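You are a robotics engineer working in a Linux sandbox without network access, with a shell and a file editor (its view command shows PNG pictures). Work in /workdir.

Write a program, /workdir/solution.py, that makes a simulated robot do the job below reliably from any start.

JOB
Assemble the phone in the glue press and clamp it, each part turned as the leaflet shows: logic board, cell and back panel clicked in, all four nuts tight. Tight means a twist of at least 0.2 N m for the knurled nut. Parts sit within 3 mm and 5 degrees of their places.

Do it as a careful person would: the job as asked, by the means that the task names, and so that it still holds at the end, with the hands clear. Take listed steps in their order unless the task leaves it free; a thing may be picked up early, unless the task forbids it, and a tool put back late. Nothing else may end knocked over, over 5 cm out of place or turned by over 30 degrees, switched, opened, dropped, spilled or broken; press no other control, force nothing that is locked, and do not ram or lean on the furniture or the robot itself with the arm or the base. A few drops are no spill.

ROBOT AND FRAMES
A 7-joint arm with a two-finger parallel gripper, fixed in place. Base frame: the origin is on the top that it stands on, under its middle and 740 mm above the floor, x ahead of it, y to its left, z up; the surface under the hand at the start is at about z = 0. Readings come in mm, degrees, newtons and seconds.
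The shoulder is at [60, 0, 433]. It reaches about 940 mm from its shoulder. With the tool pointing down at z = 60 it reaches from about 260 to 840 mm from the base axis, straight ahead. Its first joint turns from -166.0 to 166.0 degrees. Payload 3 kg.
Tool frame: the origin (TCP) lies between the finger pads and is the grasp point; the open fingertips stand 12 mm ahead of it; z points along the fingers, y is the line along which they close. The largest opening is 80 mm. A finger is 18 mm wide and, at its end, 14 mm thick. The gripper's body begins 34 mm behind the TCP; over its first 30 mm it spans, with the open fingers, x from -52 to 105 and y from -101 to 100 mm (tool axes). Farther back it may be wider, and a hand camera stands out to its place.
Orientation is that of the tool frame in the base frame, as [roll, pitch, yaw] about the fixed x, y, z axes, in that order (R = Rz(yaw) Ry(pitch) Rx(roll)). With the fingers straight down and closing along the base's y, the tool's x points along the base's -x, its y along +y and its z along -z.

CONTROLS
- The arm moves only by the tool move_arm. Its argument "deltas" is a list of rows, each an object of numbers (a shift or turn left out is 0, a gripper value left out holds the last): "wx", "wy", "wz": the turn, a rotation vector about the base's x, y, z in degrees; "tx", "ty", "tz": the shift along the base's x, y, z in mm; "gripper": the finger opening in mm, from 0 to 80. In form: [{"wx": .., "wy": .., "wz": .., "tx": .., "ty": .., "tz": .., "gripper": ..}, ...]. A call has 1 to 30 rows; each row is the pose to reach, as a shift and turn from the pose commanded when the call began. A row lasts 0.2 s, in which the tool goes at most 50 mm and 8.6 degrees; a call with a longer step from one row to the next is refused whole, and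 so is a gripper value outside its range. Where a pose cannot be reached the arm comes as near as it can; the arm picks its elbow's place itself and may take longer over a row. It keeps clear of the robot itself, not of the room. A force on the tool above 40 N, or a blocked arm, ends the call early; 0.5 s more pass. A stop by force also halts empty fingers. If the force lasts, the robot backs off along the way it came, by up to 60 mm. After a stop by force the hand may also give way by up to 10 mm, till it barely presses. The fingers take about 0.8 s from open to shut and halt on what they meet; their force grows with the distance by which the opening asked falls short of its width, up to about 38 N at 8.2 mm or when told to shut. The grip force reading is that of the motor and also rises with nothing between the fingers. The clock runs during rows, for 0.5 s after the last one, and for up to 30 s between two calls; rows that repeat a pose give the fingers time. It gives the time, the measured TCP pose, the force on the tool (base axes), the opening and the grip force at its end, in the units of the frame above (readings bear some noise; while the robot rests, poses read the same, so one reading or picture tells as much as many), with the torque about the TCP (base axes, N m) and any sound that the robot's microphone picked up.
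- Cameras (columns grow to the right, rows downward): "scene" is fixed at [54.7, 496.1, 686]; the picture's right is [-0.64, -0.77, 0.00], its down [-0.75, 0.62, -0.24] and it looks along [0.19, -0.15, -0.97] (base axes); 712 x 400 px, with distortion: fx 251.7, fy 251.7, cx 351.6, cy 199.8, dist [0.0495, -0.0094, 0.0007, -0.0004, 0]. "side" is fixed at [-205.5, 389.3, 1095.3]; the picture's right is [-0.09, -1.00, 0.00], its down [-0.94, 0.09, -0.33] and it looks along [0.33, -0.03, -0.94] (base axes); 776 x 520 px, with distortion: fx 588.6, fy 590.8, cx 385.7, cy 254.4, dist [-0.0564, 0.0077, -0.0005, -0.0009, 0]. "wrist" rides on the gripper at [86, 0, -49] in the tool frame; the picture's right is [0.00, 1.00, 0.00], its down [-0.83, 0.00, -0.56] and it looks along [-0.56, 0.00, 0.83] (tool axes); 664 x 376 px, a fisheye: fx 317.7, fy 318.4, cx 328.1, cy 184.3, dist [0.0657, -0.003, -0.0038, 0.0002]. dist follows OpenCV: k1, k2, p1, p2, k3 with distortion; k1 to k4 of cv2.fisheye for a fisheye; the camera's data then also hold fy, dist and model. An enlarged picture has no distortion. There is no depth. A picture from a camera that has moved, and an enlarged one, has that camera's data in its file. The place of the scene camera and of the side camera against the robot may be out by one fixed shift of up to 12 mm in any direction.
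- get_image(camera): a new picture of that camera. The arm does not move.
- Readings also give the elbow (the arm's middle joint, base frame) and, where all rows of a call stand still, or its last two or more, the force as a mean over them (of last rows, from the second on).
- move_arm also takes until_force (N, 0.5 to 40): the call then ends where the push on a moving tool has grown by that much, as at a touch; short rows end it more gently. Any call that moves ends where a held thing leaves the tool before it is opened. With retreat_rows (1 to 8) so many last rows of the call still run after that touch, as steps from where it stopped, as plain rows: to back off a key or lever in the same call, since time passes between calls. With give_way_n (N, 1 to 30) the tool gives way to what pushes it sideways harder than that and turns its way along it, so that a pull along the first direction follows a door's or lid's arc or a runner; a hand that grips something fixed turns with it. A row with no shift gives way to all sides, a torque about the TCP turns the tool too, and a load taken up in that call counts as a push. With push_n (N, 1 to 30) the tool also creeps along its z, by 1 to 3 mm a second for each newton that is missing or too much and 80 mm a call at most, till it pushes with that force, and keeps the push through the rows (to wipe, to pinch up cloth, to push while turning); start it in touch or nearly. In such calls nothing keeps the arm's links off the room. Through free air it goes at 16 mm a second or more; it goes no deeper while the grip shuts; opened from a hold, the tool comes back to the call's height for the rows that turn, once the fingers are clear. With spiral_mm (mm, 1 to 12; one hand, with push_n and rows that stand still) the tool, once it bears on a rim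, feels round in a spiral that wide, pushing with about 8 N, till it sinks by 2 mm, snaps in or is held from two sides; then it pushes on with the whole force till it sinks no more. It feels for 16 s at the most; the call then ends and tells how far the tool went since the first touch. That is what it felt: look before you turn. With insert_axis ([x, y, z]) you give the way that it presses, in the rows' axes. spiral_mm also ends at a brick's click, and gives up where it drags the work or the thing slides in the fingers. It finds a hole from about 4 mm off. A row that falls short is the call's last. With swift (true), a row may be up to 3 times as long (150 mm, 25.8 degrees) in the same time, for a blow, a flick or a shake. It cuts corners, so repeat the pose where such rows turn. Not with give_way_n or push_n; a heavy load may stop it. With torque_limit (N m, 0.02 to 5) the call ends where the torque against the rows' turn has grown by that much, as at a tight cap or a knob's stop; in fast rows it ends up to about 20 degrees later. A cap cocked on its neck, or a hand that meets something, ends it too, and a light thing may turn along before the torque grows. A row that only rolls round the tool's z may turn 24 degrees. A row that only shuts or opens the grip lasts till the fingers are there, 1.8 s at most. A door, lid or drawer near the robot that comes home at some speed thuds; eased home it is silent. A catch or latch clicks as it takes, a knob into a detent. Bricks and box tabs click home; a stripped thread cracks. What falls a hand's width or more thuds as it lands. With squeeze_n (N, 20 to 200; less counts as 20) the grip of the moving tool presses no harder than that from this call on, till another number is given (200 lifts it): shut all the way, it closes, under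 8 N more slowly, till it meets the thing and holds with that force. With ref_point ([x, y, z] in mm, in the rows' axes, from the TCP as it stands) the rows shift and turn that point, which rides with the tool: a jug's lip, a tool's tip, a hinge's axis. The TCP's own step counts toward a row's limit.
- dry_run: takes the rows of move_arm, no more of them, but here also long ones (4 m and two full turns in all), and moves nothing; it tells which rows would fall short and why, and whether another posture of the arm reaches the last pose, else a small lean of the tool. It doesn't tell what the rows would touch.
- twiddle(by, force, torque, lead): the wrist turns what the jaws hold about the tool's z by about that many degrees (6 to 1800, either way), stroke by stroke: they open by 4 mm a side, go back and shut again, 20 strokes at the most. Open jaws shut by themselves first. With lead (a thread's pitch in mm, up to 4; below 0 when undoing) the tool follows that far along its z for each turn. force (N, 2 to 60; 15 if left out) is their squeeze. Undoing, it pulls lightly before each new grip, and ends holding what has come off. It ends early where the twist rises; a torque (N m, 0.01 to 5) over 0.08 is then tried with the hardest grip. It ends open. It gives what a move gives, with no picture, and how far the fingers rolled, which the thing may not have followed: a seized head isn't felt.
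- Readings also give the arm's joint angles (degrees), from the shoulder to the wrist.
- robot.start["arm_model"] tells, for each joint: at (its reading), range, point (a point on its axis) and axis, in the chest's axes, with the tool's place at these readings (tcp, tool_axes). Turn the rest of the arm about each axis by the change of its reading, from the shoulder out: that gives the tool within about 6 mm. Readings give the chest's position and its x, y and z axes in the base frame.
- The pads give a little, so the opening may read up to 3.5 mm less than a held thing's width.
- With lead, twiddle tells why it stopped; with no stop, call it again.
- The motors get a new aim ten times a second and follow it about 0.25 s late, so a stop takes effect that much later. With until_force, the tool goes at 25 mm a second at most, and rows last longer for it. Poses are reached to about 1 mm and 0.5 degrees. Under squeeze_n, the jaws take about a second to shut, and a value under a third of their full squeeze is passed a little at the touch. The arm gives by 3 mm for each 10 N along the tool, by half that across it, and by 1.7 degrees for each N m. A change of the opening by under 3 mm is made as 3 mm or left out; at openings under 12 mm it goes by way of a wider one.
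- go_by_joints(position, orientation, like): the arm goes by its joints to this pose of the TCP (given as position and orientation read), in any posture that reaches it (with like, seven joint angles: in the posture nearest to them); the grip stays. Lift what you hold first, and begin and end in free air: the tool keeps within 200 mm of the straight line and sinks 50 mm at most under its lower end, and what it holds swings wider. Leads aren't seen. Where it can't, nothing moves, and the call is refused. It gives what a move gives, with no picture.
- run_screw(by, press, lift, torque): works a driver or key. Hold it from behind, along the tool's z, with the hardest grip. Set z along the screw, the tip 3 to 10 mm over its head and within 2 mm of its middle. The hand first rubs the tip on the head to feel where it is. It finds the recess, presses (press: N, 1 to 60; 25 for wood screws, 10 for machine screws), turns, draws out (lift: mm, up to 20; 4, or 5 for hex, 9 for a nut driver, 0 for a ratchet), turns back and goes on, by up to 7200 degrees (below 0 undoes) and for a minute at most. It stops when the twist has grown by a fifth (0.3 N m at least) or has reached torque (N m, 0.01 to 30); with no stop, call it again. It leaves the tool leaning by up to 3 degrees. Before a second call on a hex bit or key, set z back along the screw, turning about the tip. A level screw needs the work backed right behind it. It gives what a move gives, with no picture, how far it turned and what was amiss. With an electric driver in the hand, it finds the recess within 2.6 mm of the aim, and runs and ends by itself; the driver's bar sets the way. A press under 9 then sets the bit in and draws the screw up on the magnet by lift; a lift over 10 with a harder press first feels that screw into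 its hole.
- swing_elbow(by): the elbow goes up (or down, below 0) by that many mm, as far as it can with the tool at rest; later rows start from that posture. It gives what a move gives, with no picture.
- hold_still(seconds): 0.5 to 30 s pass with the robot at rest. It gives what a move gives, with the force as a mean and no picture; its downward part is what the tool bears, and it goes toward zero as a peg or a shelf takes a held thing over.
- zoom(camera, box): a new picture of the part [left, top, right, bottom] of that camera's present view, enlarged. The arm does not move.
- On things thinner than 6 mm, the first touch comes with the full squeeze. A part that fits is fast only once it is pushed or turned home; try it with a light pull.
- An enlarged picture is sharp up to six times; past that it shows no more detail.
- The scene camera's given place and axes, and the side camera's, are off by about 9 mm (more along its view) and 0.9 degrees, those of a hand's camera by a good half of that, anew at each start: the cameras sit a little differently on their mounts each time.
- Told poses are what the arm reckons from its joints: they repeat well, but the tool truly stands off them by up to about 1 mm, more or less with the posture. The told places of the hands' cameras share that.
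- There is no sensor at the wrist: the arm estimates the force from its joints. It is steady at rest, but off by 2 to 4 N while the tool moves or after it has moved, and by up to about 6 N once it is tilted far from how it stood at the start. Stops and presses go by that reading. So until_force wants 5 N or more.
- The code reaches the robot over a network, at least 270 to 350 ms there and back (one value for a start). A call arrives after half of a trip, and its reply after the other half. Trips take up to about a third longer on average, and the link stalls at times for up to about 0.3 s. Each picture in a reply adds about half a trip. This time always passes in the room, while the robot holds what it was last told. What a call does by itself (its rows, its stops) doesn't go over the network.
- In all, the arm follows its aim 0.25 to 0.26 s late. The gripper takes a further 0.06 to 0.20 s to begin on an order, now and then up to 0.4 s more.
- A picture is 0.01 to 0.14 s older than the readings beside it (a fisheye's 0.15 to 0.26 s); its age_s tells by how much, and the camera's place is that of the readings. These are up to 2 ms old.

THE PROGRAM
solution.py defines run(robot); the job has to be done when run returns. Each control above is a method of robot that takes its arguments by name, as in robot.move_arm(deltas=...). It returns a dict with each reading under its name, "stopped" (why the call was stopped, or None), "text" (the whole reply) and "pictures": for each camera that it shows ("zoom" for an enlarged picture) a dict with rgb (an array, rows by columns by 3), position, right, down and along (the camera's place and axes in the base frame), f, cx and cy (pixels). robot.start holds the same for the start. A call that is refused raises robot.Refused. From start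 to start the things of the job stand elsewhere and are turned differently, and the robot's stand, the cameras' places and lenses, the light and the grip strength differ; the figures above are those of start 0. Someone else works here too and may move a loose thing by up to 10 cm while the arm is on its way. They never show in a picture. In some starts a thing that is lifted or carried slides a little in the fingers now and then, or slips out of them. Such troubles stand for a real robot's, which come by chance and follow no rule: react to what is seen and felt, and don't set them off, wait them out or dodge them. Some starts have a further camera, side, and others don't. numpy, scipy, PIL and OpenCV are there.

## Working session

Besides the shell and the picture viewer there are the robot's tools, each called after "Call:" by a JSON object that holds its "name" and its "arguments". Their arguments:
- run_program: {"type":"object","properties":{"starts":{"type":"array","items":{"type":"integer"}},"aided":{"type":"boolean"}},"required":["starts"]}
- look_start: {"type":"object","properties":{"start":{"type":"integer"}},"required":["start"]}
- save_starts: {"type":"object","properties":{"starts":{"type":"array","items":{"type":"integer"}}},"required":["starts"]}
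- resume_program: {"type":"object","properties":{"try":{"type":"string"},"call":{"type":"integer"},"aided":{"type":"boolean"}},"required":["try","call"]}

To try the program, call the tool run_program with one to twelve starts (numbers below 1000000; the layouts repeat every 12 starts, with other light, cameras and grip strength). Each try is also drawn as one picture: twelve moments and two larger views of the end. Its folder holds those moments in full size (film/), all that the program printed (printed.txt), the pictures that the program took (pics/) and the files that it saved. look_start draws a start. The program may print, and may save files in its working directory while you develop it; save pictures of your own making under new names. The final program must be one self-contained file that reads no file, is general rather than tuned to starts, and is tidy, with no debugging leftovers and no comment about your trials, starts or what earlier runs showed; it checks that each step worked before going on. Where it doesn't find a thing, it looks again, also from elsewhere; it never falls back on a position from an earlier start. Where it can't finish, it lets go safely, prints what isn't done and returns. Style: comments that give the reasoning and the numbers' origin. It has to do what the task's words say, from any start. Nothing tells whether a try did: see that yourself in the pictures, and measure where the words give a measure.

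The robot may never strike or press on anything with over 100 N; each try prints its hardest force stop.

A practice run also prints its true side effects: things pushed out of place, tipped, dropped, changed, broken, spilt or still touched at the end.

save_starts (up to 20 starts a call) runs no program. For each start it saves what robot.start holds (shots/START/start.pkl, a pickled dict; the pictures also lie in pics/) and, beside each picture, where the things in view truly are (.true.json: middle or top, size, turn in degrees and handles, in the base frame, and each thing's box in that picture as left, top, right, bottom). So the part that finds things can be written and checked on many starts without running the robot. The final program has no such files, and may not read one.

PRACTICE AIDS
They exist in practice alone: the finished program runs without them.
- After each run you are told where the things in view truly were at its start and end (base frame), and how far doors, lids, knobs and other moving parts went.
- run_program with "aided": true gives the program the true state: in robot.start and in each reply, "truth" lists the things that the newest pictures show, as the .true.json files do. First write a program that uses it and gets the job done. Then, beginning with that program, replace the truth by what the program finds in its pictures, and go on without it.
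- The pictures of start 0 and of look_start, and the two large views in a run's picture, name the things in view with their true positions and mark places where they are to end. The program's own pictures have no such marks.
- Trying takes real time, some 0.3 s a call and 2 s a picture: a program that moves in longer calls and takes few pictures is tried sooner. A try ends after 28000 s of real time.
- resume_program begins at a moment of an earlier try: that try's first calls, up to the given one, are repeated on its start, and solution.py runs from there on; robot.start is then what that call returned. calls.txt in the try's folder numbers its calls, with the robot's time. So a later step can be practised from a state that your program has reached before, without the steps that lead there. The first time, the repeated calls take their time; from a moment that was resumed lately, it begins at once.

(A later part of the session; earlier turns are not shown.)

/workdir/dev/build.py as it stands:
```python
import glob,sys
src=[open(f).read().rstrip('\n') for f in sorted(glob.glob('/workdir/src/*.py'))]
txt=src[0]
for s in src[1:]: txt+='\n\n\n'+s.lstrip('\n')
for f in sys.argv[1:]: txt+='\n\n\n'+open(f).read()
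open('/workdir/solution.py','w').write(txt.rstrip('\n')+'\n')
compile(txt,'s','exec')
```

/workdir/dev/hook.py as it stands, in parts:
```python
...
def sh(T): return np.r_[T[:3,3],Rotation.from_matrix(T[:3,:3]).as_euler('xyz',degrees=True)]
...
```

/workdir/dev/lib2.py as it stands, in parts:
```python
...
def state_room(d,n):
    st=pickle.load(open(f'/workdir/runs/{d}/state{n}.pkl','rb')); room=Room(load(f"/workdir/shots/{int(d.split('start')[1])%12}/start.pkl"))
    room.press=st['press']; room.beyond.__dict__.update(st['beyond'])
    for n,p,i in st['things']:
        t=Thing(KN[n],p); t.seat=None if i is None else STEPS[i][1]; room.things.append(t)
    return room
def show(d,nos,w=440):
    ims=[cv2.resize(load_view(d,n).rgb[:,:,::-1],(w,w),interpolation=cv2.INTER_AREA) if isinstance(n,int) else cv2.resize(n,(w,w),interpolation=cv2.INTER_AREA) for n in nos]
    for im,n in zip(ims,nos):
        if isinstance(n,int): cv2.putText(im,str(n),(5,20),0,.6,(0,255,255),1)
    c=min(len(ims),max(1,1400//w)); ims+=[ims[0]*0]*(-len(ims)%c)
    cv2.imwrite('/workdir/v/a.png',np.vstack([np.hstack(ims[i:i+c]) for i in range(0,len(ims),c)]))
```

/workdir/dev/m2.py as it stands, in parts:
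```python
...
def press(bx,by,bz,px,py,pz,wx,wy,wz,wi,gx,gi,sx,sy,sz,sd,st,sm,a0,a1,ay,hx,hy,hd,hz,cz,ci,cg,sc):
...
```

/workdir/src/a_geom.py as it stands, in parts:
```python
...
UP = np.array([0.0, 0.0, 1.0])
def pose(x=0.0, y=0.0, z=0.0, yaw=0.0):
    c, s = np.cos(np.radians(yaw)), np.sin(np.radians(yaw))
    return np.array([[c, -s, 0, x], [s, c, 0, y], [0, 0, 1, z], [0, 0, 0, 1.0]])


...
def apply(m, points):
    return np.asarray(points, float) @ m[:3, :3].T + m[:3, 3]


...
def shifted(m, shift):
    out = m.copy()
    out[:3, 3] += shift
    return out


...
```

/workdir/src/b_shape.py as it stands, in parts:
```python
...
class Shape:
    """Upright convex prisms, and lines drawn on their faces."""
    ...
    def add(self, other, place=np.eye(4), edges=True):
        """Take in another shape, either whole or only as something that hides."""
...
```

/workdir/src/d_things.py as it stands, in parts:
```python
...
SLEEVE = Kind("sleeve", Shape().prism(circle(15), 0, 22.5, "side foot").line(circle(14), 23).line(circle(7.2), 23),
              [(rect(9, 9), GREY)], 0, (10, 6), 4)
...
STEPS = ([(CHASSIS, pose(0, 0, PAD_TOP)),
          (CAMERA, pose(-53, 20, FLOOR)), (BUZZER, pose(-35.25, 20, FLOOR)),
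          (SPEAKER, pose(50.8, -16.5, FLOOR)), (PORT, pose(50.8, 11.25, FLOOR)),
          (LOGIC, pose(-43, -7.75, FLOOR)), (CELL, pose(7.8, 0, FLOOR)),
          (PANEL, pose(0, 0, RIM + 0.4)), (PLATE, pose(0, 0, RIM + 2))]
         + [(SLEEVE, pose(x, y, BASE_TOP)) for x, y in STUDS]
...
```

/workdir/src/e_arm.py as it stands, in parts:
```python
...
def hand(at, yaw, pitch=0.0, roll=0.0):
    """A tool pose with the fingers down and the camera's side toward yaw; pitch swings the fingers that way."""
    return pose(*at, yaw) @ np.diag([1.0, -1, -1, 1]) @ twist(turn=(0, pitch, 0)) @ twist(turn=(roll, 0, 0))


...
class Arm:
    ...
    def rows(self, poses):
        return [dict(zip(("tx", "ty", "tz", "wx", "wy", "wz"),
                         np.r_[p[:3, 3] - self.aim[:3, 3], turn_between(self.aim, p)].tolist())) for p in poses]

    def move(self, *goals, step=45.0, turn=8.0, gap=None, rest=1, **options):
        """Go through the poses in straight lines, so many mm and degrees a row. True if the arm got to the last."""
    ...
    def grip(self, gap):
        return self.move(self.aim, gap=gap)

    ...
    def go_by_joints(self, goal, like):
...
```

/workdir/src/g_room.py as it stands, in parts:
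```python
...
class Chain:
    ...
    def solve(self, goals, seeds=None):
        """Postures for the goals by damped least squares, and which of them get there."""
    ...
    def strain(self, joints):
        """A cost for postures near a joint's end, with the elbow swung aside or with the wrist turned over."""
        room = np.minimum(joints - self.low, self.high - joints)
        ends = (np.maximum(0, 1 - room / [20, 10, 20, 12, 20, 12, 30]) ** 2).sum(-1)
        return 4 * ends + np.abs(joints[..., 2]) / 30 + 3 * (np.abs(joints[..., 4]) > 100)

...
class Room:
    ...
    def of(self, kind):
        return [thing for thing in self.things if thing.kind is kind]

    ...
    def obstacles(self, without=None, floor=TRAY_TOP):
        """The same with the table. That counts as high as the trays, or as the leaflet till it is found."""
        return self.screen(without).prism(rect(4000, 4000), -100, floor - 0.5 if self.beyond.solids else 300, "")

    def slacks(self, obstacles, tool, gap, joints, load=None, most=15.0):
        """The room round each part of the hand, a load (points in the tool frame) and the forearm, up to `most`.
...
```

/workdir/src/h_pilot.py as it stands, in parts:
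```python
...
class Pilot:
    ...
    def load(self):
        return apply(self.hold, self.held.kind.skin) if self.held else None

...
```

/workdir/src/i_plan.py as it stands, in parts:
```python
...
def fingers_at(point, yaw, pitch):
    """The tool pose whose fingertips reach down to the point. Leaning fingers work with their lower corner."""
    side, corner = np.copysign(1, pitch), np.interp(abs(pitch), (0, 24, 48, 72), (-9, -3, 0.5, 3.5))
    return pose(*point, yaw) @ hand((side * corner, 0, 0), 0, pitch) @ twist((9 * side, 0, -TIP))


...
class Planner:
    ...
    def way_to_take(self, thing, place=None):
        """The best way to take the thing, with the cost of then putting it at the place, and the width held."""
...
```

Call:
{"name": "run_program", "arguments": {"starts": [0,5,6,8], "aided": true}}

```text
start 0: the program ran to its end; ended at 2054 s after 1026 calls; force stops 0; side effects: none; picture: runs/022_start0/film.png
truly, at the start (base frame, mm): phone chassis middle [252.0, 654.0, 20.0], turned -77.0 degrees; rear camera middle [97.0, 659.0, 18.0], turned -77.0 degrees; buzzer motor middle [111.0, 600.0, 18.0], turned -77.0 degrees; ringer speaker middle [151.0, 671.0, 18.0], turned -77.0 degrees; port board middle [169.0, 614.0, 18.0], turned -77.0 degrees; pressure plate middle [351.0, 190.0, 21.0], turned -90.0 degrees; clamp bar middle [228.0, 230.0, 21.0], turned -90.0 degrees; clamp bar middle [228.0, 160.0, 21.0], turned -90.0 degrees; stop sleeve middle [326.0, -76.0, 12.0], turned 137.0 degrees; stop sleeve middle [296.0, 285.0, 12.0], turned 148.0 degrees; stop sleeve middle [299.0, 123.0, 20.0], turned 136.0 degrees; stop sleeve middle [65.0, 328.0, 12.0], turned 145.0 degrees; logic board middle [86.0, 728.0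, 18.0], turned -77.0 degrees; pouch cell middle [79.0, 803.0, 18.0], turned -77.0 degrees; back panel middle [216.0, 809.0, 17.0], turned -77.0 degrees; knurled nut middle [51.0, 241.0, 7.0], turned 12.0 degrees
truly, at the end (base frame, mm): phone chassis middle [231.0, 400.0, 19.0], turned -90.0 degrees; rear camera middle [251.0, 454.0, 20.0], turned -90.0 degrees; buzzer motor middle [251.0, 436.0, 20.0], turned -90.0 degrees; ringer speaker middle [215.0, 350.0, 20.0], turned -90.0 degrees; port board middle [243.0, 350.0, 20.0], turned -90.0 degrees; pressure plate middle [231.0, 400.0, 30.0], turned -90.0 degrees; clamp bar middle [231.0, 438.0, 40.0], turned -90.0 degrees; clamp bar middle [231.0, 362.0, 40.0], turned -90.0 degrees; stop sleeve middle [185.0, 438.0, 24.0], turned 67.0 degrees; stop sleeve middle [183.0, 363.0, 24.0], turned 7.0 degrees; stop sleeve middle [278.0, 361.0, 24.0], turned 25.0 degrees; stop sleeve middle [279.0, 438.0, 24.0], turned 76.0 degrees; logic board middle [224.0, 443.0, 20.0], turned -90.0 degrees; pouch cell middle [231.0, 393.0, 20.0], turned -90.0 degrees; back panel middle [231.0, 400.0, 24.0], turned -90.0 degrees; knurled nut middle [278.0, 362.0, 52.0], turned -45.0 degrees
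nut in its place: no free route was found
Done.

start 5: the program ran to its end; ended at 1019 s after 629 calls; force stops 0; side effects: none; picture: runs/022_start5/film.png
truly, at the start (base frame, mm): phone chassis middle [723.0, 246.0, 20.0], turned -114.0 degrees; rear camera middle [603.0, 344.0, 18.0], turned -114.0 degrees; buzzer motor middle [578.0, 289.0, 18.0], turned -114.0 degrees; ringer speaker middle [653.0, 321.0, 18.0], turned -114.0 degrees; port board middle [633.0, 264.0, 18.0], turned -114.0 degrees; pressure plate middle [386.0, -116.0, 21.0], turned -136.0 degrees; clamp bar middle [329.0, 0.0, 21.0], turned -136.0 degrees; clamp bar middle [279.0, -48.0, 21.0], turned -136.0 degrees; stop sleeve middle [396.0, -222.0, 12.0], turned 25.0 degrees; stop sleeve middle [165.0, 48.0, 12.0], turned -55.0 degrees; stop sleeve middle [269.0, -84.0, 20.0], turned 42.0 degrees; stop sleeve middle [289.0, -141.0, 20.0], turned -154.0 degrees; logic board middle [636.0, 405.0, 18.0], turned -114.0 degrees; pouch cell middle [676.0, 470.0, 18.0], turned -114.0 degrees; back panel middle [789.0, 392.0, 17.0], turned -114.0 degrees; knurled nut middle [239.0, 136.0, 7.0], turned -165.0 degrees
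truly, at the end (base frame, mm): phone chassis middle [447.0, 119.0, 19.0], turned -135.0 degrees; rear camera middle [498.0, 143.0, 20.0], turned -135.0 degrees; buzzer motor middle [485.0, 131.0, 20.0], turned -135.0 degrees; ringer speaker middle [400.0, 95.0, 20.0], turned -135.0 degrees; port board middle [419.0, 76.0, 20.0], turned -135.0 degrees; pressure plate middle [447.0, 119.0, 30.0], turned -135.0 degrees; clamp bar middle [329.0, 0.0, 21.0], turned -136.0 degrees; clamp bar middle [279.0, -48.0, 21.0], turned -136.0 degrees; stop sleeve middle [506.0, 114.0, 24.0], turned -164.0 degrees; stop sleeve middle [165.0, 48.0, 12.0], turned -55.0 degrees; stop sleeve middle [439.0, 180.0, 24.0], turned -9.0 degrees; stop sleeve middle [385.0, 126.0, 24.0], turned -97.0 degrees; logic board middle [472.0, 155.0, 20.0], turned -135.0 degrees; pouch cell middle [441.0, 114.0, 20.0], turned -135.0 degrees; back panel middle [447.0, 119.0, 24.0], turned -135.0 degrees; knurled nut middle [239.0, 136.0, 7.0], turned -165.0 degrees
sleeve in its place: no free route was found
sleeve in its place: no free route was found
sleeve in its place: no free route was found
sleeve in its place: no free route was found
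sleeve in its place: no free route was found
sleeve in its place: no free route was found
sleeve in its place: no free route was found
sleeve in its place: no free route was found
sleeve in its place: no free route was found
sleeve in its place: no free route was found
gave up on: sleeve in its place
Not done: sleeve in its place, bar in its place, bar in its place, nut in its place, nut in its place, nut in its place, nut in its place, nut tight, nut tight, nut tight, nut tight, nut tight, nut tight, nut tight, nut tight

start 6: the program ran to its end; ended at 2085 s after 1020 calls; force stops 2, the hardest at 40 N; side effects: none; picture: runs/022_start6/film.png
truly, at the start (base frame, mm): phone chassis middle [723.0, 216.0, 20.0], turned -111.0 degrees; rear camera middle [598.0, 307.0, 18.0], turned -111.0 degrees; buzzer motor middle [576.0, 252.0, 18.0], turned -111.0 degrees; ringer speaker middle [649.0, 287.0, 18.0], turned -111.0 degrees; port board middle [632.0, 230.0, 18.0], turned -111.0 degrees; pressure plate middle [380.0, -97.0, 21.0], turned -133.0 degrees; clamp bar middle [317.0, 16.0, 21.0], turned -133.0 degrees; clamp bar middle [269.0, -35.0, 21.0], turned -133.0 degrees; stop sleeve middle [494.0, -50.0, 12.0], turned -67.0 degrees; stop sleeve middle [444.0, -171.0, 12.0], turned -44.0 degrees; stop sleeve middle [476.0, -5.0, 12.0], turned -92.0 degrees; stop sleeve middle [167.0, -271.0, 12.0], turned -39.0 degrees; logic board middle [628.0, 371.0, 18.0], turned -111.0 degrees; pouch cell middle [664.0, 437.0, 18.0], turned -111.0 degrees; back panel middle [781.0, 365.0, 17.0], turned -111.0 degrees; knurled nut middle [282.0, -206.0, 15.0], turned 157.0 degrees
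truly, at the end (base frame, mm): phone chassis middle [446.0, 119.0, 19.0], turned -135.0 degrees; rear camera middle [497.0, 143.0, 20.0], turned -135.0 degrees; buzzer motor middle [484.0, 130.0, 20.0], turned -135.0 degrees; ringer speaker middle [398.0, 95.0, 20.0], turned -135.0 degrees; port board middle [418.0, 76.0, 20.0], turned -135.0 degrees; pressure plate middle [446.0, 119.0, 30.0], turned -135.0 degrees; clamp bar middle [473.0, 147.0, 40.0], turned -135.0 degrees; clamp bar middle [419.0, 93.0, 40.0], turned -135.0 degrees; stop sleeve middle [506.0, 114.0, 24.0], turned -27.0 degrees; stop sleeve middle [440.0, 180.0, 24.0], turned -35.0 degrees; stop sleeve middle [386.0, 126.0, 24.0], turned 118.0 degrees; stop sleeve middle [452.0, 60.0, 24.0], turned 81.0 degrees; logic board middle [471.0, 155.0, 20.0], turned -135.0 degrees; pouch cell middle [440.0, 114.0, 20.0], turned -135.0 degrees; back panel middle [446.0, 119.0, 24.0], turned -135.0 degrees; knurled nut middle [386.0, 126.0, 52.0], turned -139.0 degrees
Done.

start 8: the program ran to its end; ended at 207 s after 108 calls; force stops 0; side effects: gp frame is still touched; picture: runs/022_start8/film.png
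truly, at the start (base frame, mm): phone chassis middle [371.0, 118.0, 20.0], turned -80.0 degrees; rear camera middle [216.0, 133.0, 18.0], turned -80.0 degrees; buzzer motor middle [226.0, 73.0, 18.0], turned -80.0 degrees; ringer speaker middle [271.0, 142.0, 18.0], turned -80.0 degrees; port board middle [285.0, 83.0, 18.0], turned -80.0 degrees; pressure plate middle [241.0, -304.0, 21.0], turned -95.0 degrees; clamp bar middle [122.0, -254.0, 21.0], turned -95.0 degrees; clamp bar middle [116.0, -323.0, 21.0], turned -95.0 degrees; stop sleeve middle [404.0, -514.0, 12.0], turned -70.0 degrees; stop sleeve middle [412.0, -65.0, 12.0], turned -33.0 degrees; stop sleeve middle [497.0, -519.0, 12.0], turned 47.0 degrees; stop sleeve middle [239.0, -388.0, 20.0], turned -140.0 degrees; logic board middle [210.0, 202.0, 18.0], turned -80.0 degrees; pouch cell middle [207.0, 278.0, 18.0], turned -80.0 degrees; back panel middle [344.0, 276.0, 17.0], turned -80.0 degrees; knurled nut middle [318.0, -543.0, 7.0], turned 177.0 degrees
truly, at the end (base frame, mm): phone chassis middle [369.0, 118.0, 86.0], turned -80.0 degrees; rear camera middle [216.0, 133.0, 18.0], turned -80.0 degrees; buzzer motor middle [226.0, 73.0, 18.0], turned -80.0 degrees; ringer speaker middle [271.0, 142.0, 18.0], turned -80.0 degrees; port board middle [285.0, 83.0, 18.0], turned -80.0 degrees; pressure plate middle [241.0, -304.0, 21.0], turned -95.0 degrees; clamp bar middle [122.0, -254.0, 21.0], turned -95.0 degrees; clamp bar middle [116.0, -323.0, 21.0], turned -95.0 degrees; stop sleeve middle [404.0, -514.0, 12.0], turned -70.0 degrees; stop sleeve middle [412.0, -65.0, 12.0], turned -33.0 degrees; stop sleeve middle [497.0, -519.0, 12.0], turned 47.0 degrees; stop sleeve middle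 [239.0, -388.0, 20.0], turned -140.0 degrees; logic board middle [210.0, 202.0, 18.0], turned -80.0 degrees; pouch cell middle [207.0, 278.0, 18.0], turned -80.0 degrees; back panel middle [344.0, 276.0, 17.0], turned -80.0 degrees; knurled nut middle [318.0, -543.0, 7.0], turned 177.0 degrees
chassis in its place: no bare spot was found to put it down
chassis in its place: no bare spot was found to put it down
chassis in its place: no bare spot was found to put it down
chassis in its place: no bare spot was found to put it down
chassis in its place: no bare spot was found to put it down
chassis in its place: no bare spot was found to put it down
chassis in its place: no bare spot was found to put it down
chassis in its place: no bare spot was found to put it down
chassis in its place: no bare spot was found to put it down
chassis in its place: no bare spot was found to put it down
gave up on: chassis in its place
no bare spot was found to put it down
Not done: chassis in its place, camera in its place, buzzer in its place, speaker in its place, port board in its place, logic board in its place, cell in its place, back panel in its place, pressure plate in its place, sleeve in its place, sleeve in its place, sleeve in its place, sleeve in its place, bar in its place, bar in its place, nut in its place, nut in its place, nut in its place, nut in its place, nut tight, nut tight, nut tight, nut tight, nut tight, nut tight, nut tight, nut tight
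```

```bash
cd /workdir; tail -12 /tmp/mon.txt | cut -c1-90; pkill -f "sleep 120"; cat > dev/sum.py <<'E'
"""condensed view of run logs: python3 dev/sum.py 022"""
import sys,glob,re
for d in sorted(glob.glob(f'/workdir/runs/{sys.argv[1]}*')):
    L=open(d+'/log.txt').read().split('\n'); print('#',d.split('/')[-1],L[-2][:70]); last=None; cur=''
    turns=[]
    for l in L:
        b=l[12:].strip()
        if b.startswith('take ') and not b.startswith('take raised'): cur=b[5:]
        if b.startswith('tighten ->'): turns.append(int(float(b.split()[2])))
        odd=(b.startswith('!') and 'heard: snap' not in b and not b.startswith(('! take raised','! put raised')) or b.startswith(('! take raised','! put raised')) and 'raised' not in (last or '')
             or b.startswith(('rub','seek','set_aside','find_press_again','Traceback')) or b.startswith(('measure_hold -> False','measure_press -> False','clicks -> False')) or b.startswith('inspect') and 'None' in b)
        if b.startswith('measure_hold -> True'):
            x=[float(t) for t in re.findall(r'\] \[([^\]]*)\]',b)[0].split()]
            odd=max(map(abs,x[:3]))>2 or max(map(abs,x[3:5]))>3
        if odd and b!=last: print('  ',l[:5],cur[:7],b[:125]); last=b
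        elif not odd and b.startswith(('take','==')): last=None if b.startswith('==') or 'raised' in (last or '') and 0 else last
    print('   turns',turns,'snaps',sum('heard: snap' in l for l in L))
E
python3 dev/sum.py 022 | cut -c1-160 | head -70
```

```text
05:52:55
Mem:            3984         684        3089          13         435        3300
 05:52:55 up  3:47,  0 users,  load average: 0.10, 0.41, 2.40
05:54:55
Mem:            3984         684        3102          13         422        3300
 05:54:55 up  3:49,  0 users,  load average: 0.01, 0.27, 2.10
05:56:55
Mem:            3984         681        3115          13         412        3303
 05:56:55 up  3:51,  0 users,  load average: 0.25, 0.24, 1.86
05:58:55
Mem:            3984         348        3462          13         398        3636
 05:58:55 up  3:53,  0 users,  load average: 0.05, 0.17, 1.64
# 022_start0 1025   2052 == done nut tight real 1593 cpu 182
    110  camera rub 0
    185  speaker rub 0
    593  nut ! take raised Trouble('no free route was found')
   turns [2358, 2303, 2229, 2196, 2408, 2334, 2360, 2234] snaps 3
# 022_start5  576   1015 ! take raised Trouble('no free route was found')
    185  speaker rub 0
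    202  speaker rub 1
    491  sleeve !REFUSED go_by_joints it found no way there; nothing moved
    495  sleeve ! take raised Trouble('no free route was found')
    500  sleeve !REFUSED go_by_joints it found no way there; nothing moved
    504  sleeve ! take raised Trouble('no free route was found')
    509  sleeve !REFUSED go_by_joints it found no way there; nothing moved
    513  sleeve ! take raised Trouble('no free route was found')
    518  sleeve !REFUSED go_by_joints it found no way there; nothing moved
    522  sleeve ! take raised Trouble('no free route was found')
    527  sleeve !REFUSED go_by_joints it found no way there; nothing moved
    531  sleeve ! take raised Trouble('no free route was found')
    536  sleeve !REFUSED go_by_joints it found no way there; nothing moved
    540  sleeve ! take raised Trouble('no free route was found')
    545  sleeve !REFUSED go_by_joints it found no way there; nothing moved
    549  sleeve ! take raised Trouble('no free route was found')
    554  sleeve !REFUSED go_by_joints it found no way there; nothing moved
    558  sleeve ! take raised Trouble('no free route was found')
    563  sleeve !REFUSED go_by_joints it found no way there; nothing moved
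    567  sleeve ! take raised Trouble('no free route was found')
    572  sleeve !REFUSED go_by_joints it found no way there; nothing moved
    576  sleeve ! take raised Trouble('no free route was found')
   turns [] snaps 3
# 022_start6 1019   2083 == done nut tight real 1635 cpu 203
    168  speaker ! move_arm stopped in row 13: the force on the tool passed its limit at 40 N (the readings are from after the stop); the comm
    169  speaker ! move_arm stopped in row 4: the force on the tool passed its limit at 40 N (the readings are from after the stop); the comma
   turns [2214, 2253, 2690, 2474, 2287, 2299, 2761, 2772] snaps 3
# 022_start8   78    207 ! set_aside raised Trouble('no bare spot was found to put 
      6   !REFUSED go_by_joints it found no way there; nothing moved
     68  chassis set_aside
     68  chassis ! set_aside raised Trouble('no bare spot was found to put it down')
     69  chassis set_aside
     69  chassis ! set_aside raised Trouble('no bare spot was found to put it down')
     70  chassis set_aside
     70  chassis ! set_aside raised Trouble('no bare spot was found to put it down')
     71  chassis set_aside
     71  chassis ! set_aside raised Trouble('no bare spot was found to put it down')
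     72  chassis set_aside
     72  chassis ! set_aside raised Trouble('no bare spot was found to put it down')
     73  chassis set_aside
     73  chassis ! set_aside raised Trouble('no bare spot was found to put it down')
     74  chassis set_aside
     74  chassis ! set_aside raised Trouble('no bare spot was found to put it down')
     75  chassis set_aside
     75  chassis ! set_aside raised Trouble('no bare spot was found to put it down')
     76  chassis set_aside
     76  chassis ! set_aside raised Trouble('no bare spot was found to put it down')
     77  chassis set_aside
     77  chassis ! set_aside raised Trouble('no bare spot was found to put it down')
     78  chassis set_aside
     78  chassis ! set_aside raised Trouble('no bare spot was found to put it down')
   turns [] snaps 0
```

```bash
cd /workdir && grep -n "" runs/022_start6/log.txt | sed -n '/^[0-9]*: 1[56][0-9] /p' | tail -12 | cut -c1-260; grep -A60 "tighten$" runs/022_start6/log.txt | grep "tq\|tighten ->" | sed 's/move_arm s now the measured one//' | cut -c1-130 | head -40; grep "grasp ->" runs/022_start*/log.txt | awk '{print $1,$NF}' | awk '!s[$1]++'
```

```text
70: 150    299  measure_hold -> True [150] [-0.46  1.34  0.35  0.7  -0.37 -0.14] sup[0.86]/1 sure 0.00
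71: 151    299  measure_press -> True [148, 151] [ 446.16  120.25    0.75 -134.76] sup[0.99]/1 sure 0.00 
72: 161    314  settle -> False [ 0.18  0.12 -0.28] [-0.05 -0.   -0.13] 
73: 161    314  release [-0.2   0.05 11.21  0.04 -0.03 -0.13]
74: 164    318 inspect -> [164] [ 0.03 -1.38  1.77 -1.35 -0.08  0.25] sup[0.97]/1 sure 0.92 
75: 164    318 way_to_touch -> cost 1.5 lean 0 drop 0.0 q [ 16  37   0 154   0 -11  61] [ 44.8 -16.5  37.  180.    0.  -90. ] 
76: 168    327 ! move_arm stopped in row 13: the force on the tool passed its limit at 40 N (the readings are from after the stop); the commanded pose is now the measured one  [402.3  98.8  35.3] [ 1.2 -0.4  0.3] gap 0.40
77: 169    329 ! move_arm stopped in row 4: the force on the tool passed its limit at 40 N (the readings are from after the stop); the commanded pose is now the measured one  [403.4 100.4  34.4] [ 1.5 -1.6 -0.7] gap 0.00
 700   1322  .   [507. 114.  65.] [ 0.7 -1.9 -1.3] gap 24.30 tq [0.24, 0.11, -0.11] 33.00
 704   1328  .   [506.1 113.7  64.8] [ 0.6 -1.8 -1.3] gap 24.30 tq [-0.11, 0.01, 0.04] 32.90
 708   1333  .   [506.1 113.3  64.7] [ 1.3 -2.  -0.3] gap 24.30 tq [-0.1, 0.29, 0.1] 33.00
 711   1337 tighten -> 2214.16 
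 768   1503  .   [386.6 126.3  65. ] [ 2.2 -2.  -1. ] gap 24.30 tq [-0.04, 0.06, 0.04] 33.50
 772   1509  .   [385.6 125.8  64.9] [ 0.6 -0.9 -0.6] gap 24.30 tq [0.03, -0.01, 0.06] 33.00
 776   1515  .   [386.1 126.6  64.5] [ 1.7 -2.7 -1.5] gap 24.30 tq [0.05, 0.02, -0.05] 32.80
 779   1519 tighten -> 2253.80 
 836   1679  .   [440.3 179.5  65. ] [ 2.4 -2.1 -1.5] gap 24.30 tq [-0.08, 0.11, -0.09] 33.00
 844   1704  .   [439.8 179.6  64.9] [ 1.  -0.5 -1.8] gap 24.30 tq [0.18, 0.01, -0.11] 33.70
 852   1724  .   [440.6 180.2  64.6] [ 2.2 -2.  -1.3] gap 24.30 tq [0.25, 0.21, 0.0] 32.50
 856   1730  .   [439.7 179.9  65.2] [ 1.8  2.5 -0.9] gap 24.30 tq [0.03, 0.1, 0.06] 33.20
 860   1737  .   [439.9 180.1  65.5] [ 3.4 -0.3 -1. ] gap 24.30 tq [-0.14, 0.2, 0.01] 32.60
 863   1741 tighten -> 2690.61 
 920   1905  .   [452.9  59.2  64.8] [ 1.3 -1.8 -1. ] gap 24.30 tq [0.07, 0.18, -0.05] 32.50
 928   1927  .   [452.6  59.5  64.8] [ 1.6 -0.9 -1.2] gap 24.70 tq [0.07, 0.05, 0.07] 32.60
 932   1934  .   [452.9  59.5  64.6] [ 1.6 -2.5 -2.2] gap 24.30 tq [0.19, 0.18, -0.01] 32.50
 936   1940  .   [452.9  59.8  64.6] [ 1.4 -2.7 -0.4] gap 24.30 tq [-0.01, 0.0, -0.06] 32.90
 939   1944 tighten -> 2474.40 
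 944   1954  .   [506.  113.3  64.6] [ 0.2 -2.1 -1.2] gap 24.30 tq [-0.11, 0.1, -0.04] 33.10
 948   1961  .   [506.9 114.6  65.7] [-1.  -2.4 -0.4] gap 24.30 tq [0.17, 0.06, -0.11] 33.20
 952   1968  .   [506.5 114.1  65.4] [ 1.5 -2.4 -1.3] gap 24.30 tq [0.14, 0.22, -0.04] 33.30
 955   1972 tighten -> 2287.96 
 960   1981  .   [385.8 126.2  64.7] [ 0.9 -1.5 -1.3] gap 24.30 tq [-0.03, 0.16, -0.13] 33.10
 964   1987  .   [385.8 126.1  65.3] [ 0.7 -0.8 -0.1] gap 24.30 tq [0.36, 0.04, -0.22] 32.50
 968   1993  .   [385.8 126.2  65.2] [ 1.8 -1.8 -0.8] gap 24.30 tq [0.13, -0.06, -0.01] 33.50
 971   1997 tighten -> 2299.30 
 976   2008  .   [440.2 179.9  65.1] [ 2.6 -1.6  0.1] gap 24.50 tq [-0.13, 0.12, 0.04] 32.70
 980   2015  .   [439.8 179.6  65. ] [ 3.2 -2.9 -1. ] gap 24.30 tq [0.21, 0.2, 0.07] 33.00
 984   2021  .   [440.2 180.   64.7] [ 0.1  0.4 -0.2] gap 24.30 tq [0.27, -0.03, -0.06] 33.50
 988   2026  .   [439.8 179.7  64.6] [ 1.9 -0.9 -3.2] gap 24.30 tq [0.33, 0.01, -0.12] 32.30
 991   2030 tighten -> 2761.73 
 996   2044  .   [452.7  59.9  65.2] [ 0.7 -2.  -1.4] gap 24.30 tq [0.26, 0.1, -0.07] 33.00
1000   2050  .   [453.3  59.8  64.9] [ 2.2  1.1 -1.4] gap 24.30 tq [-0.17, 0.05, 0.14] 32.60
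1008   2068  .   [452.9  59.6  65.1] [ 0.8 -1.2 -1. ] gap 24.30 tq [0.21, -0.14, -0.1] 33.20
1012   2074  .   [453.1  59.7  65. ] [ 1.9 -1.4 -2.4] gap 24.30 tq [-0.28, 0.13, -0.03] 32.90
1016   2079  .   [453.2  59.7  64.9] [ 1.1 -3.2 -1.1] gap 24.30 tq [0.02, 0.2, -0.03] 33.00
1019   2083 tighten -> 2772.64 
runs/022_start0/log.txt: 37.60
runs/022_start5/log.txt: 38.50
runs/022_start6/log.txt: 32.60
runs/022_start8/log.txt: 31.50
```

```bash
cd /workdir && sed -n '/^ 48[0-9] /,/^ 500 /p' runs/022_start5/log.txt | cut -c1-200 | tail -16; echo; sed -n '/^ 58[0-9] /,/^ 62[0-9] /p' runs/022_start0/log.txt | cut -c1-200 | head -30; echo; sed -n '1,24p' runs/022_start8/log.txt | cut -c1-200
```

```text
 484    880  . move_arm  along as the tool got  [439.8 179.2  38.6] [ 0.7 -1.3  1.5] gap 14.00
 485    882  release [  0.34   0.19  -0.03   0.07  -0.03 -50.18]
 488    885 inspect -> [488] [ 0.33 -0.86  1.04  0.54  0.24 -0.58] sup[0.9]/1 sure 0.88 
 488    885 == done sleeve in its place real 769 cpu 154
 488    885 take sleeve
 488    885  way_to_take -> cost 11.2 lean 47 drop 0.0 q [ 18  41   1 160  22  28 -10] w 15.09 [ -2.   1.  28. 180. -47. -40.] 
 491    890  measure -> True [491] [ 166.08   47.63    0.31    0.16   -0.13 -134.98] sup[0.96, 0.96, 0.96]/3 sure 0.94 
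 491    890  !REFUSED go_by_joints it found no way there; nothing moved
 492    892  !REFUSED go_by_joints it found no way there; nothing moved
 493    894  !REFUSED go_by_joints it found no way there; nothing moved
 494    895  !REFUSED go_by_joints it found no way there; nothing moved
 495    897  !REFUSED go_by_joints it found no way there; nothing moved
 495    897 ! take raised Trouble('no free route was found')
 497    900 take sleeve
 497    900  way_to_take -> cost 11.1 lean 47 drop 0.0 q [ 18  40   1 160  21  27  -9] w 15.09 [ -2.   1.  28. 180. -47. -40.] 
 500    903  measure -> True [500] [ 166.07   47.84    0.47    0.06   -0.06 -134.98] sup[0.94, 0.94, 0.94]/3 sure 0.92 

 585   1057  settle -> False [ 0.05 -0.24  0.08] [-0.12  0.08 -0.17] 
 586   1059  . move_arm  along as the tool got  [278.9 438.4  72.5] [2.2 1.1 0.7] gap 24.20
 587   1061  release [-0.12  0.72  0.48 -0.12  0.08 89.83]
 590   1064 inspect -> [590] [-0.12  0.67  0.22 -0.06  0.05  2.83] sup[0.89]/1 sure 0.88 
 590   1064 == done nut in its place real 892 cpu 151
 590   1064 way_to_take -> cost 2.2 lean 1 drop 0.0 q [ 45  44   0 129  -1   7  17] w 25.65 [ -0.  -0.  22. 180.   0. -60.] 
 590   1064 way_to_take -> cost 9.4 lean 41 drop 0.0 q [ 92  39   0 146   2  36   0] w 25.65 [ -2.  -0.  23. 180. -41.   0.] 
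 590   1064 way_to_take -> cost 0.8 lean 1 drop 0.0 q [  12   44   -1  133   -2    3 -106] w 25.65 [  0.  -0.  20. 180.   0.  30.] 
 590   1064 take nut
 590   1064  way_to_take -> cost 0.8 lean 1 drop 0.0 q [  12   44   -1  133   -2    3 -106] w 25.65 [  0.  -0.  20. 180.   0.  30.] 
 593   1069  measure -> True [593] [526.04  97.98   0.99   0.05   0.08 -89.7 ] sup[0.79, 0.83, 0.83]/21 sure 0.83 
 593   1069  route -> 0 [ 22.  16.  -2. 153.  -2.  10. -98.] [  12.   32.   -0.  138.   -2.    9. -106.] 
 593   1069 ! take raised Trouble('no free route was found')
 595   1076 way_to_take -> cost 2.2 lean 1 drop 0.0 q [ 45  44   0 129  -1   7  17] w 25.65 [ -0.  -0.  22. 180.   0. -60.] 
 595   1076 way_to_take -> cost 9.4 lean 41 drop 0.0 q [ 92  39   0 146   2  36   0] w 25.65 [ -2.  -0.  23. 180. -41.   0.] 
 595   1076 way_to_take -> cost 0.5 lean 0 drop 0.0 q [ 12  43   0 132   0   4 -49] w 25.65 [ -0.  -0.  20. 180.   0. -30.] 
 595   1076 take nut
 595   1076  way_to_take -> cost 0.5 lean 0 drop 0.0 q [ 12  43   0 132   0   4 -49] w 25.65 [ -0.  -0.  20. 180.   0. -30.] 
 599   1083  measure -> True [599] [526.55  98.12   1.     0.07  -0.01 -89.7 ] sup[0.87, 0.84, 0.86]/21 sure 0.86 
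 602   1088  measure -> True [599, 602] [526.61  98.06   1.26   0.08   0.19 -89.7 ] sup[0.87, 0.87, 0.91]/3 sure 0.87 
 607   1096  settle -> False [-0.38 -0.12 -0.26] [-0.12 -0.2   0.2 ] 
 609   1100  grasp -> gap 24.70 25.65 38.10 
 609   1100 put
 609   1100  way_to_put -> cost 0.0 lean 0 drop 0.0 q [  71   30    0  153    0   -2 -109] 
 614   1106  measure_hold -> True [614] [-0.18 -0.86  0.17  0.16  0.35  0.  ] sup[0.92]/1 sure 0.00
 615   1106  measure_press -> True [612, 615] [231.34 400.08   0.42 -90.14] sup[0.94]/1 sure 0.00 
 617   1111  settle -> False [0.17 0.07 0.1 ] [ 0.04  0.28 -0.06] 
 618   1113  . move_arm  along as the tool got  [184.6 362.3  72.5] [0.8 1.1 2.1] gap 24.70
 619   1114  release [  0.02   0.27   0.5    0.18   0.23 119.94]
 622   1118 inspect -> [622] [ 0.01  0.56  0.46 -0.49  0.15 -0.98] sup[0.92]/1 sure 0.92 

   6      9 !REFUSED go_by_joints it found no way there; nothing moved
   7     14 !REFUSED go_by_joints it found no way there; nothing moved
   8     16 !REFUSED go_by_joints it found no way there; nothing moved
   9     17 !REFUSED go_by_joints it found no way there; nothing moved
  10     19 !REFUSED go_by_joints it found no way there; nothing moved
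  11     21 !REFUSED go_by_joints it found no way there; nothing moved
  12     22 !REFUSED go_by_joints it found no way there; nothing moved
  13     24 !REFUSED go_by_joints it found no way there; nothing moved
  14     26 !REFUSED go_by_joints it found no way there; nothing moved
  15     27 !REFUSED go_by_joints it found no way there; nothing moved
  15     27 !REFUSED go_by_joints it found no way there; nothing moved
  16     29 !REFUSED go_by_joints it found no way there; nothing moved
  17     31 !REFUSED go_by_joints it found no way there; nothing moved
  18     32 !REFUSED go_by_joints it found no way there; nothing moved
  19     34 !REFUSED go_by_joints it found no way there; nothing moved
  26     54 !REFUSED go_by_joints it found no way there; nothing moved
  26     54 !REFUSED go_by_joints it found no way there; nothing moved
  27     58 !REFUSED go_by_joints it found no way there; nothing moved
  27     58 !REFUSED go_by_joints it found no way there; nothing moved
  28     60 !REFUSED go_by_joints it found no way there; nothing moved
  28     60 !REFUSED go_by_joints it found no way there; nothing moved
  29     63 !REFUSED go_by_joints it found no way there; nothing moved
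  29     63 !REFUSED go_by_joints it found no way there; nothing moved
  30     65 !REFUSED go_by_joints it found no way there; nothing moved
```

```bash
cd /workdir
cat > /tmp/t.py <<'E'
exec(open('/workdir/dev/lib2.py').read())
room=state_room('022_start5',488); pl=Planner(room)
th=[t for t in room.of(SLEEVE) if t.seat is None][0]; th.place=pose(166.08,47.7,.3,-135)
way,w=pl.way_to_take(th,room.press@STEPS[12][1]); print(sh(way.tool),way.back,way.joints)
obs=room.obstacles()
for T in (way.tool,shifted(way.tool,way.back)):
    q=room.chain.solve([T],way.joints)[0][0]; print(sh(T),q,np.array(list(room.slacks(Shape().add(room.stand,edges=False),T,22,q,most=100))))
print(room.chain.low,room.chain.high)
pickle.dump(way._asdict(),open('/tmp/way5.pkl','wb'))
show('022_start5',[491,500])
E
python3 /tmp/t.py; python3 - <<'E'
import cv2
a=cv2.imread('/workdir/v/a.png'); import glob
b=cv2.imread(sorted(glob.glob('/workdir/shots/5/pics/*scene.png'))[0]); b=cv2.resize(b,None,fx=a.shape[1]/b.shape[1],fy=a.shape[1]/b.shape[1])
import numpy as np
cv2.imwrite('/workdir/v/a.png',np.vstack([a[:,:880],b[:,:880]]))
E
ls runs/022_start5/film
```

```text
[ 168.33   48.17   28.07 -180.    -47.   -175.  ] [ 0.   0.  66.3] [ 18.11  40.06   0.96 160.2   21.31  27.44  -9.12]
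[ 168.33   48.17   28.07 -180.    -47.   -175.  ] [ 18.11  40.06   0.96 160.2   21.31  27.44  -9.12] [ 4.3   7.47 14.06 14.06 70.87  7.55 35.02]
[ 168.33   48.17   94.37 -180.    -47.   -175.  ] [ 16.82  22.74   0.32 167.92  14.75  36.61  -3.51] [ 4.3   7.47 27.44 28.55 70.87  9.32 58.51]
[-164.  -99. -164.    6. -164.  -33. -209.] [164.  99. 164. 174. 164. 179. 119.]
00_0s.png
01_42s.png
02_91s.png
03_129s.png
04_181s.png
05_256s.png
06_316s.png
07_438s.png
08_600s.png
09_783s.png
10_873s.png
11_1019s.png
```

View /workdir/v/a.png

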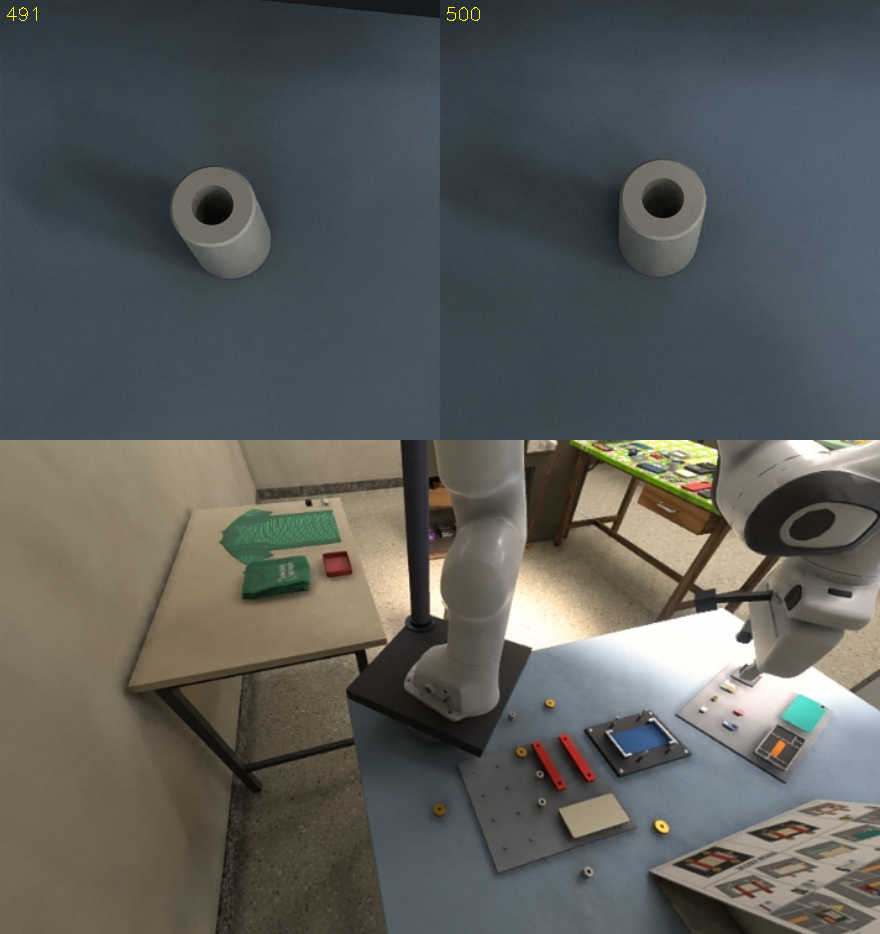

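```bash
cd /workdir && cat > dev/x1.py <<'E'
import pickle
np.set_printoptions(precision=1,suppress=True,linewidth=200)
def sh(T): return np.r_[T[:3,3],Rotation.from_matrix(T[:3,:3]).as_euler('xyz',degrees=True)]
def run(robot):
    arm,room=Arm(robot),Room(robot.start); ch=room.chain; f=open('log.txt','w'); P=lambda *a:print(*a,file=f,flush=True)
    arm.grip(22)
    st=Shape().add(room.stand,edges=False)
    T0=hand((330,48,250),185,20); q=ch.solve([T0])[0][0]; P(q,arm.go_by_joints(T0,q))
    for pitch in (47,57):
        T=fingers_at((166,48,13),185,pitch); back=-T[:3,2]
        H=shifted(T,back*160); q=ch.solve([H])[0][0]; P('pitch',pitch,q,arm.go_by_joints(H,q))
        ds=[120,100,80,60,50,40,30,20,10,5,0]
        r=robot.dry_run(deltas=arm.rows([shifted(T,back*d) for d in ds])); P(r['text'][:900])
        ups=[0,10,20,30,40,50,66]
        r=robot.dry_run(deltas=arm.rows([shifted(T,UP*d) for d in ups])); P(r['text'][:900])
        for d in (120,90,60,40,20):
            H=shifted(T,back*d); q=ch.solve([H],arm.joints)[0][0]
            P(d,q,np.array(list(room.slacks(st,H,22,q,most=100))),arm.go_by_joints(H,q))
        arm.move(shifted(T,back*160))
E
python3 dev/build.py dev/x1.py
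```

```text
(no output)
```

Call:
{"name": "run_program", "arguments": {"starts": [5], "aided": true}}

```text
start 5: the program ran to its end; ended at 23 s after 20 calls; force stops 0; side effects: none; picture: runs/023_start5/film.png
truly, at the start (base frame, mm): phone chassis middle [723.0, 246.0, 20.0], turned -114.0 degrees; rear camera middle [603.0, 344.0, 18.0], turned -114.0 degrees; buzzer motor middle [578.0, 289.0, 18.0], turned -114.0 degrees; ringer speaker middle [653.0, 321.0, 18.0], turned -114.0 degrees; port board middle [633.0, 264.0, 18.0], turned -114.0 degrees; pressure plate middle [386.0, -116.0, 21.0], turned -136.0 degrees; clamp bar middle [329.0, 0.0, 21.0], turned -136.0 degrees; clamp bar middle [279.0, -48.0, 21.0], turned -136.0 degrees; stop sleeve middle [396.0, -222.0, 12.0], turned 25.0 degrees; stop sleeve middle [165.0, 48.0, 12.0], turned -55.0 degrees; stop sleeve middle [269.0, -84.0, 20.0], turned 42.0 degrees; stop sleeve middle [289.0, -141.0, 20.0], turned -154.0 degrees; logic board middle [636.0, 405.0, 18.0], turned -114.0 degrees; pouch cell middle [676.0, 470.0, 18.0], turned -114.0 degrees; back panel middle [789.0, 392.0, 17.0], turned -114.0 degrees; knurled nut middle [239.0, 136.0, 7.0], turned -165.0 degrees
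truly, at the end (base frame, mm): phone chassis middle [723.0, 246.0, 20.0], turned -114.0 degrees; rear camera middle [603.0, 344.0, 18.0], turned -114.0 degrees; buzzer motor middle [578.0, 289.0, 18.0], turned -114.0 degrees; ringer speaker middle [653.0, 321.0, 18.0], turned -114.0 degrees; port board middle [633.0, 264.0, 18.0], turned -114.0 degrees; pressure plate middle [386.0, -116.0, 21.0], turned -136.0 degrees; clamp bar middle [329.0, 0.0, 21.0], turned -136.0 degrees; clamp bar middle [279.0, -48.0, 21.0], turned -136.0 degrees; stop sleeve middle [396.0, -222.0, 12.0], turned 25.0 degrees; stop sleeve middle [165.0, 48.0, 12.0], turned -55.0 degrees; stop sleeve middle [269.0, -84.0, 20.0], turned 42.0 degrees; stop sleeve middle [289.0, -141.0, 20.0], turned -154.0 degrees; logic board middle [636.0, 405.0, 18.0], turned -114.0 degrees; pouch cell middle [676.0, 470.0, 18.0], turned -114.0 degrees; back panel middle [789.0, 392.0, 17.0], turned -114.0 degrees; knurled nut middle [239.0, 136.0, 7.0], turned -165.0 degrees
```

```bash
cd /workdir && cat runs/023_start5/log.txt
```

```text
[  9.3 -16.    0.1 164.7   1.9  51.3   2.9] True
pitch 47 [ 11.2  18.2   0.3 152.2   5.6  56.5   1.4] True
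would fall short: row 9, 10, 11 (row 9: the arm would meet the robot's body; short by 10.0 mm and 0.0 degrees; no clear posture reaches the last pose from here; it does with the tool turned by [-8.0, 10.0, 8.0] degrees about the base axes)
would fall short: row 1, 2, 3, 4, 5, 6, 7 (row 1: the arm would meet the robot's body; short by 20.0 mm and 0.0 degrees; no clear posture reaches the last pose from here; it does with the tool turned by [-1.0, 15.0, 0.0] degrees about the base axes)
120 [ 12.6  22.   -0.2 155.5   7.3  49.5   0.3] [ 91.7  94.8 100.  100.  100.   93.3 100. ] True
90 [ 12.7  25.6   0.5 157.6   8.4  43.9  -0.3] [ 69.8  73.   79.6  79.6 100.   72.6 100. ] True
60 [ 12.8  29.8   1.3 159.1   9.9  38.1  -1.2] [ 48.   51.1  57.7  57.7 100.   50.7  78.7] True
40 [ 12.3  33.    2.2 159.9  10.5  34.2  -1.6] [ 33.4  36.6  43.1  43.1 100.   36.1  64.1] True
20 [ 12.3  36.5   2.8 160.3  11.6  30.2  -2.3] [18.8 22.  28.6 28.6 85.4 21.6 49.6] True
pitch 57 [ 10.4  30.    0.2 140.4   5.   66.6   1.2] True
every row is in reach
every row is in reach
120 [ 10.9  32.    0.4 144.7   5.9  60.3   0.7] [100. 100. 100. 100. 100. 100. 100.] True
90 [ 11.   34.    0.8 147.6   6.5  55.3   0.3] [ 80.6  83.8  98.5  98.5 100.   81.8 100. ] True
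60 [ 11.1  36.7   1.3 150.    7.2  50.2  -0.1] [ 55.6  58.7  73.4  73.4 100.   59.9 100. ] True
40 [ 11.   38.8   1.7 151.4   7.7  46.8  -0.3] [ 38.9  42.   56.7  56.7 100.   46.4  90.5] True
20 [ 11.1  41.1   2.2 152.6   8.3  43.2  -0.7] [22.2 25.3 40.  40.  89.2 32.8 73.8] True
```

```bash
cd /workdir && cat > dev/x1.py <<'E'
import pickle
def run(robot):
    arm,room=Arm(robot),Room(robot.start); ch=room.chain; rng=np.random.default_rng(int(abs(robot.start['position'][0])*10))
    arm.grip(22); st=Shape().add(room.stand,edges=False); out=[]
    for bear in (-100,-60,-30,0,30,60,90):
        T0=hand(apply(pose(yaw=bear),(400,0,400))+(60,0,0),bear,0); q=ch.solve([T0])[0][0]; arm.go_by_joints(T0,q); n=0
        while n<70:
            p=apply(pose(yaw=bear+rng.uniform(-20,20)),(rng.uniform(90,330),0,rng.choice([rng.uniform(15,110),rng.uniform(110,450)])))+(60,0,0)
            T=hand(p,rng.uniform(0,360),rng.choice([0,0,15,30,-16,47]))
            q,ok=ch.solve([T]); q=q[0]
            if not ok[0] or ch.strain(q)>4: continue
            s=list(room.slacks(st,T,22,q,most=100))
            if not (0<min(s)<60 or q[3]>165 and min(s)>0): continue
            n+=1; out.append((T,q,s,robot.dry_run(deltas=arm.rows([T]))['text']))
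    pickle.dump(out,open('self.pkl','wb'))
E
python3 dev/build.py dev/x1.py
```

```text
(no output)
```

Call:
{"name": "run_program", "arguments": {"starts": [8], "aided": true}}

```text
start 8: the program ran to its end; ended at 231 s after 498 calls; force stops 0; side effects: none; picture: runs/024_start8/film.png
truly, at the start (base frame, mm): phone chassis middle [371.0, 118.0, 20.0], turned -80.0 degrees; rear camera middle [216.0, 133.0, 18.0], turned -80.0 degrees; buzzer motor middle [226.0, 73.0, 18.0], turned -80.0 degrees; ringer speaker middle [271.0, 142.0, 18.0], turned -80.0 degrees; port board middle [285.0, 83.0, 18.0], turned -80.0 degrees; pressure plate middle [241.0, -304.0, 21.0], turned -95.0 degrees; clamp bar middle [122.0, -254.0, 21.0], turned -95.0 degrees; clamp bar middle [116.0, -323.0, 21.0], turned -95.0 degrees; stop sleeve middle [404.0, -514.0, 12.0], turned -70.0 degrees; stop sleeve middle [412.0, -65.0, 12.0], turned -33.0 degrees; stop sleeve middle [497.0, -519.0, 12.0], turned 47.0 degrees; stop sleeve middle [239.0, -388.0, 20.0], turned -140.0 degrees; logic board middle [210.0, 202.0, 18.0], turned -80.0 degrees; pouch cell middle [207.0, 278.0, 18.0], turned -80.0 degrees; back panel middle [344.0, 276.0, 17.0], turned -80.0 degrees; knurled nut middle [318.0, -543.0, 7.0], turned 177.0 degrees
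truly, at the end (base frame, mm): phone chassis middle [371.0, 118.0, 20.0], turned -80.0 degrees; rear camera middle [216.0, 133.0, 18.0], turned -80.0 degrees; buzzer motor middle [226.0, 73.0, 18.0], turned -80.0 degrees; ringer speaker middle [271.0, 142.0, 18.0], turned -80.0 degrees; port board middle [285.0, 83.0, 18.0], turned -80.0 degrees; pressure plate middle [241.0, -304.0, 21.0], turned -95.0 degrees; clamp bar middle [122.0, -254.0, 21.0], turned -95.0 degrees; clamp bar middle [116.0, -323.0, 21.0], turned -95.0 degrees; stop sleeve middle [404.0, -514.0, 12.0], turned -70.0 degrees; stop sleeve middle [412.0, -65.0, 12.0], turned -33.0 degrees; stop sleeve middle [497.0, -519.0, 12.0], turned 47.0 degrees; stop sleeve middle [239.0, -388.0, 20.0], turned -140.0 degrees; logic board middle [210.0, 202.0, 18.0], turned -80.0 degrees; pouch cell middle [207.0, 278.0, 18.0], turned -80.0 degrees; back panel middle [344.0, 276.0, 17.0], turned -80.0 degrees; knurled nut middle [318.0, -543.0, 7.0], turned 177.0 degrees
```

```bash
cd /workdir && cat > /tmp/t.py <<'E'
exec(open('/workdir/dev/lib2.py').read())
import re,collections
D=load('/workdir/runs/024_start8/self.pkl')
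c=collections.Counter(re.sub(r'-?[\d.]+','#',d[3])[:230] for d in D)
for k,n in c.most_common(12): print(n,k)
E
python3 /tmp/t.py
```

```text
306 every row is in reach
80 would fall short: row # (row #: joint #, # at its end (# is at the shoulder); short by # mm and # degrees; another posture of the arm reaches the last pose)
74 would fall short: row # (row #: the arm would meet the robot's body; short by # mm and # degrees; another posture of the arm reaches the last pose)
21 would fall short: row # (row #: joint # at its end (# is at the shoulder); short by # mm and # degrees; another posture of the arm reaches the last pose)
5 would fall short: row # (row #: the arm would meet the robot's body; short by # mm and # degrees; no clear posture reaches the last pose from here; it does with the tool turned by [#, #, #] degrees about the base axes)
2 would fall short: row # (row #: joint #, #, # at its end (# is at the shoulder); short by # mm and # degrees; another posture of the arm reaches the last pose)
1 would fall short: row # (row #: joint #, #, #, # at its end (# is at the shoulder); short by # mm and # degrees; another posture of the arm reaches the last pose)
1 would fall short: row # (row #: joint #, # at its end (# is at the shoulder); short by # mm and # degrees; no clear posture reaches the last pose from here; it does with the tool turned by [#, #, #] degrees about the base axes)
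```

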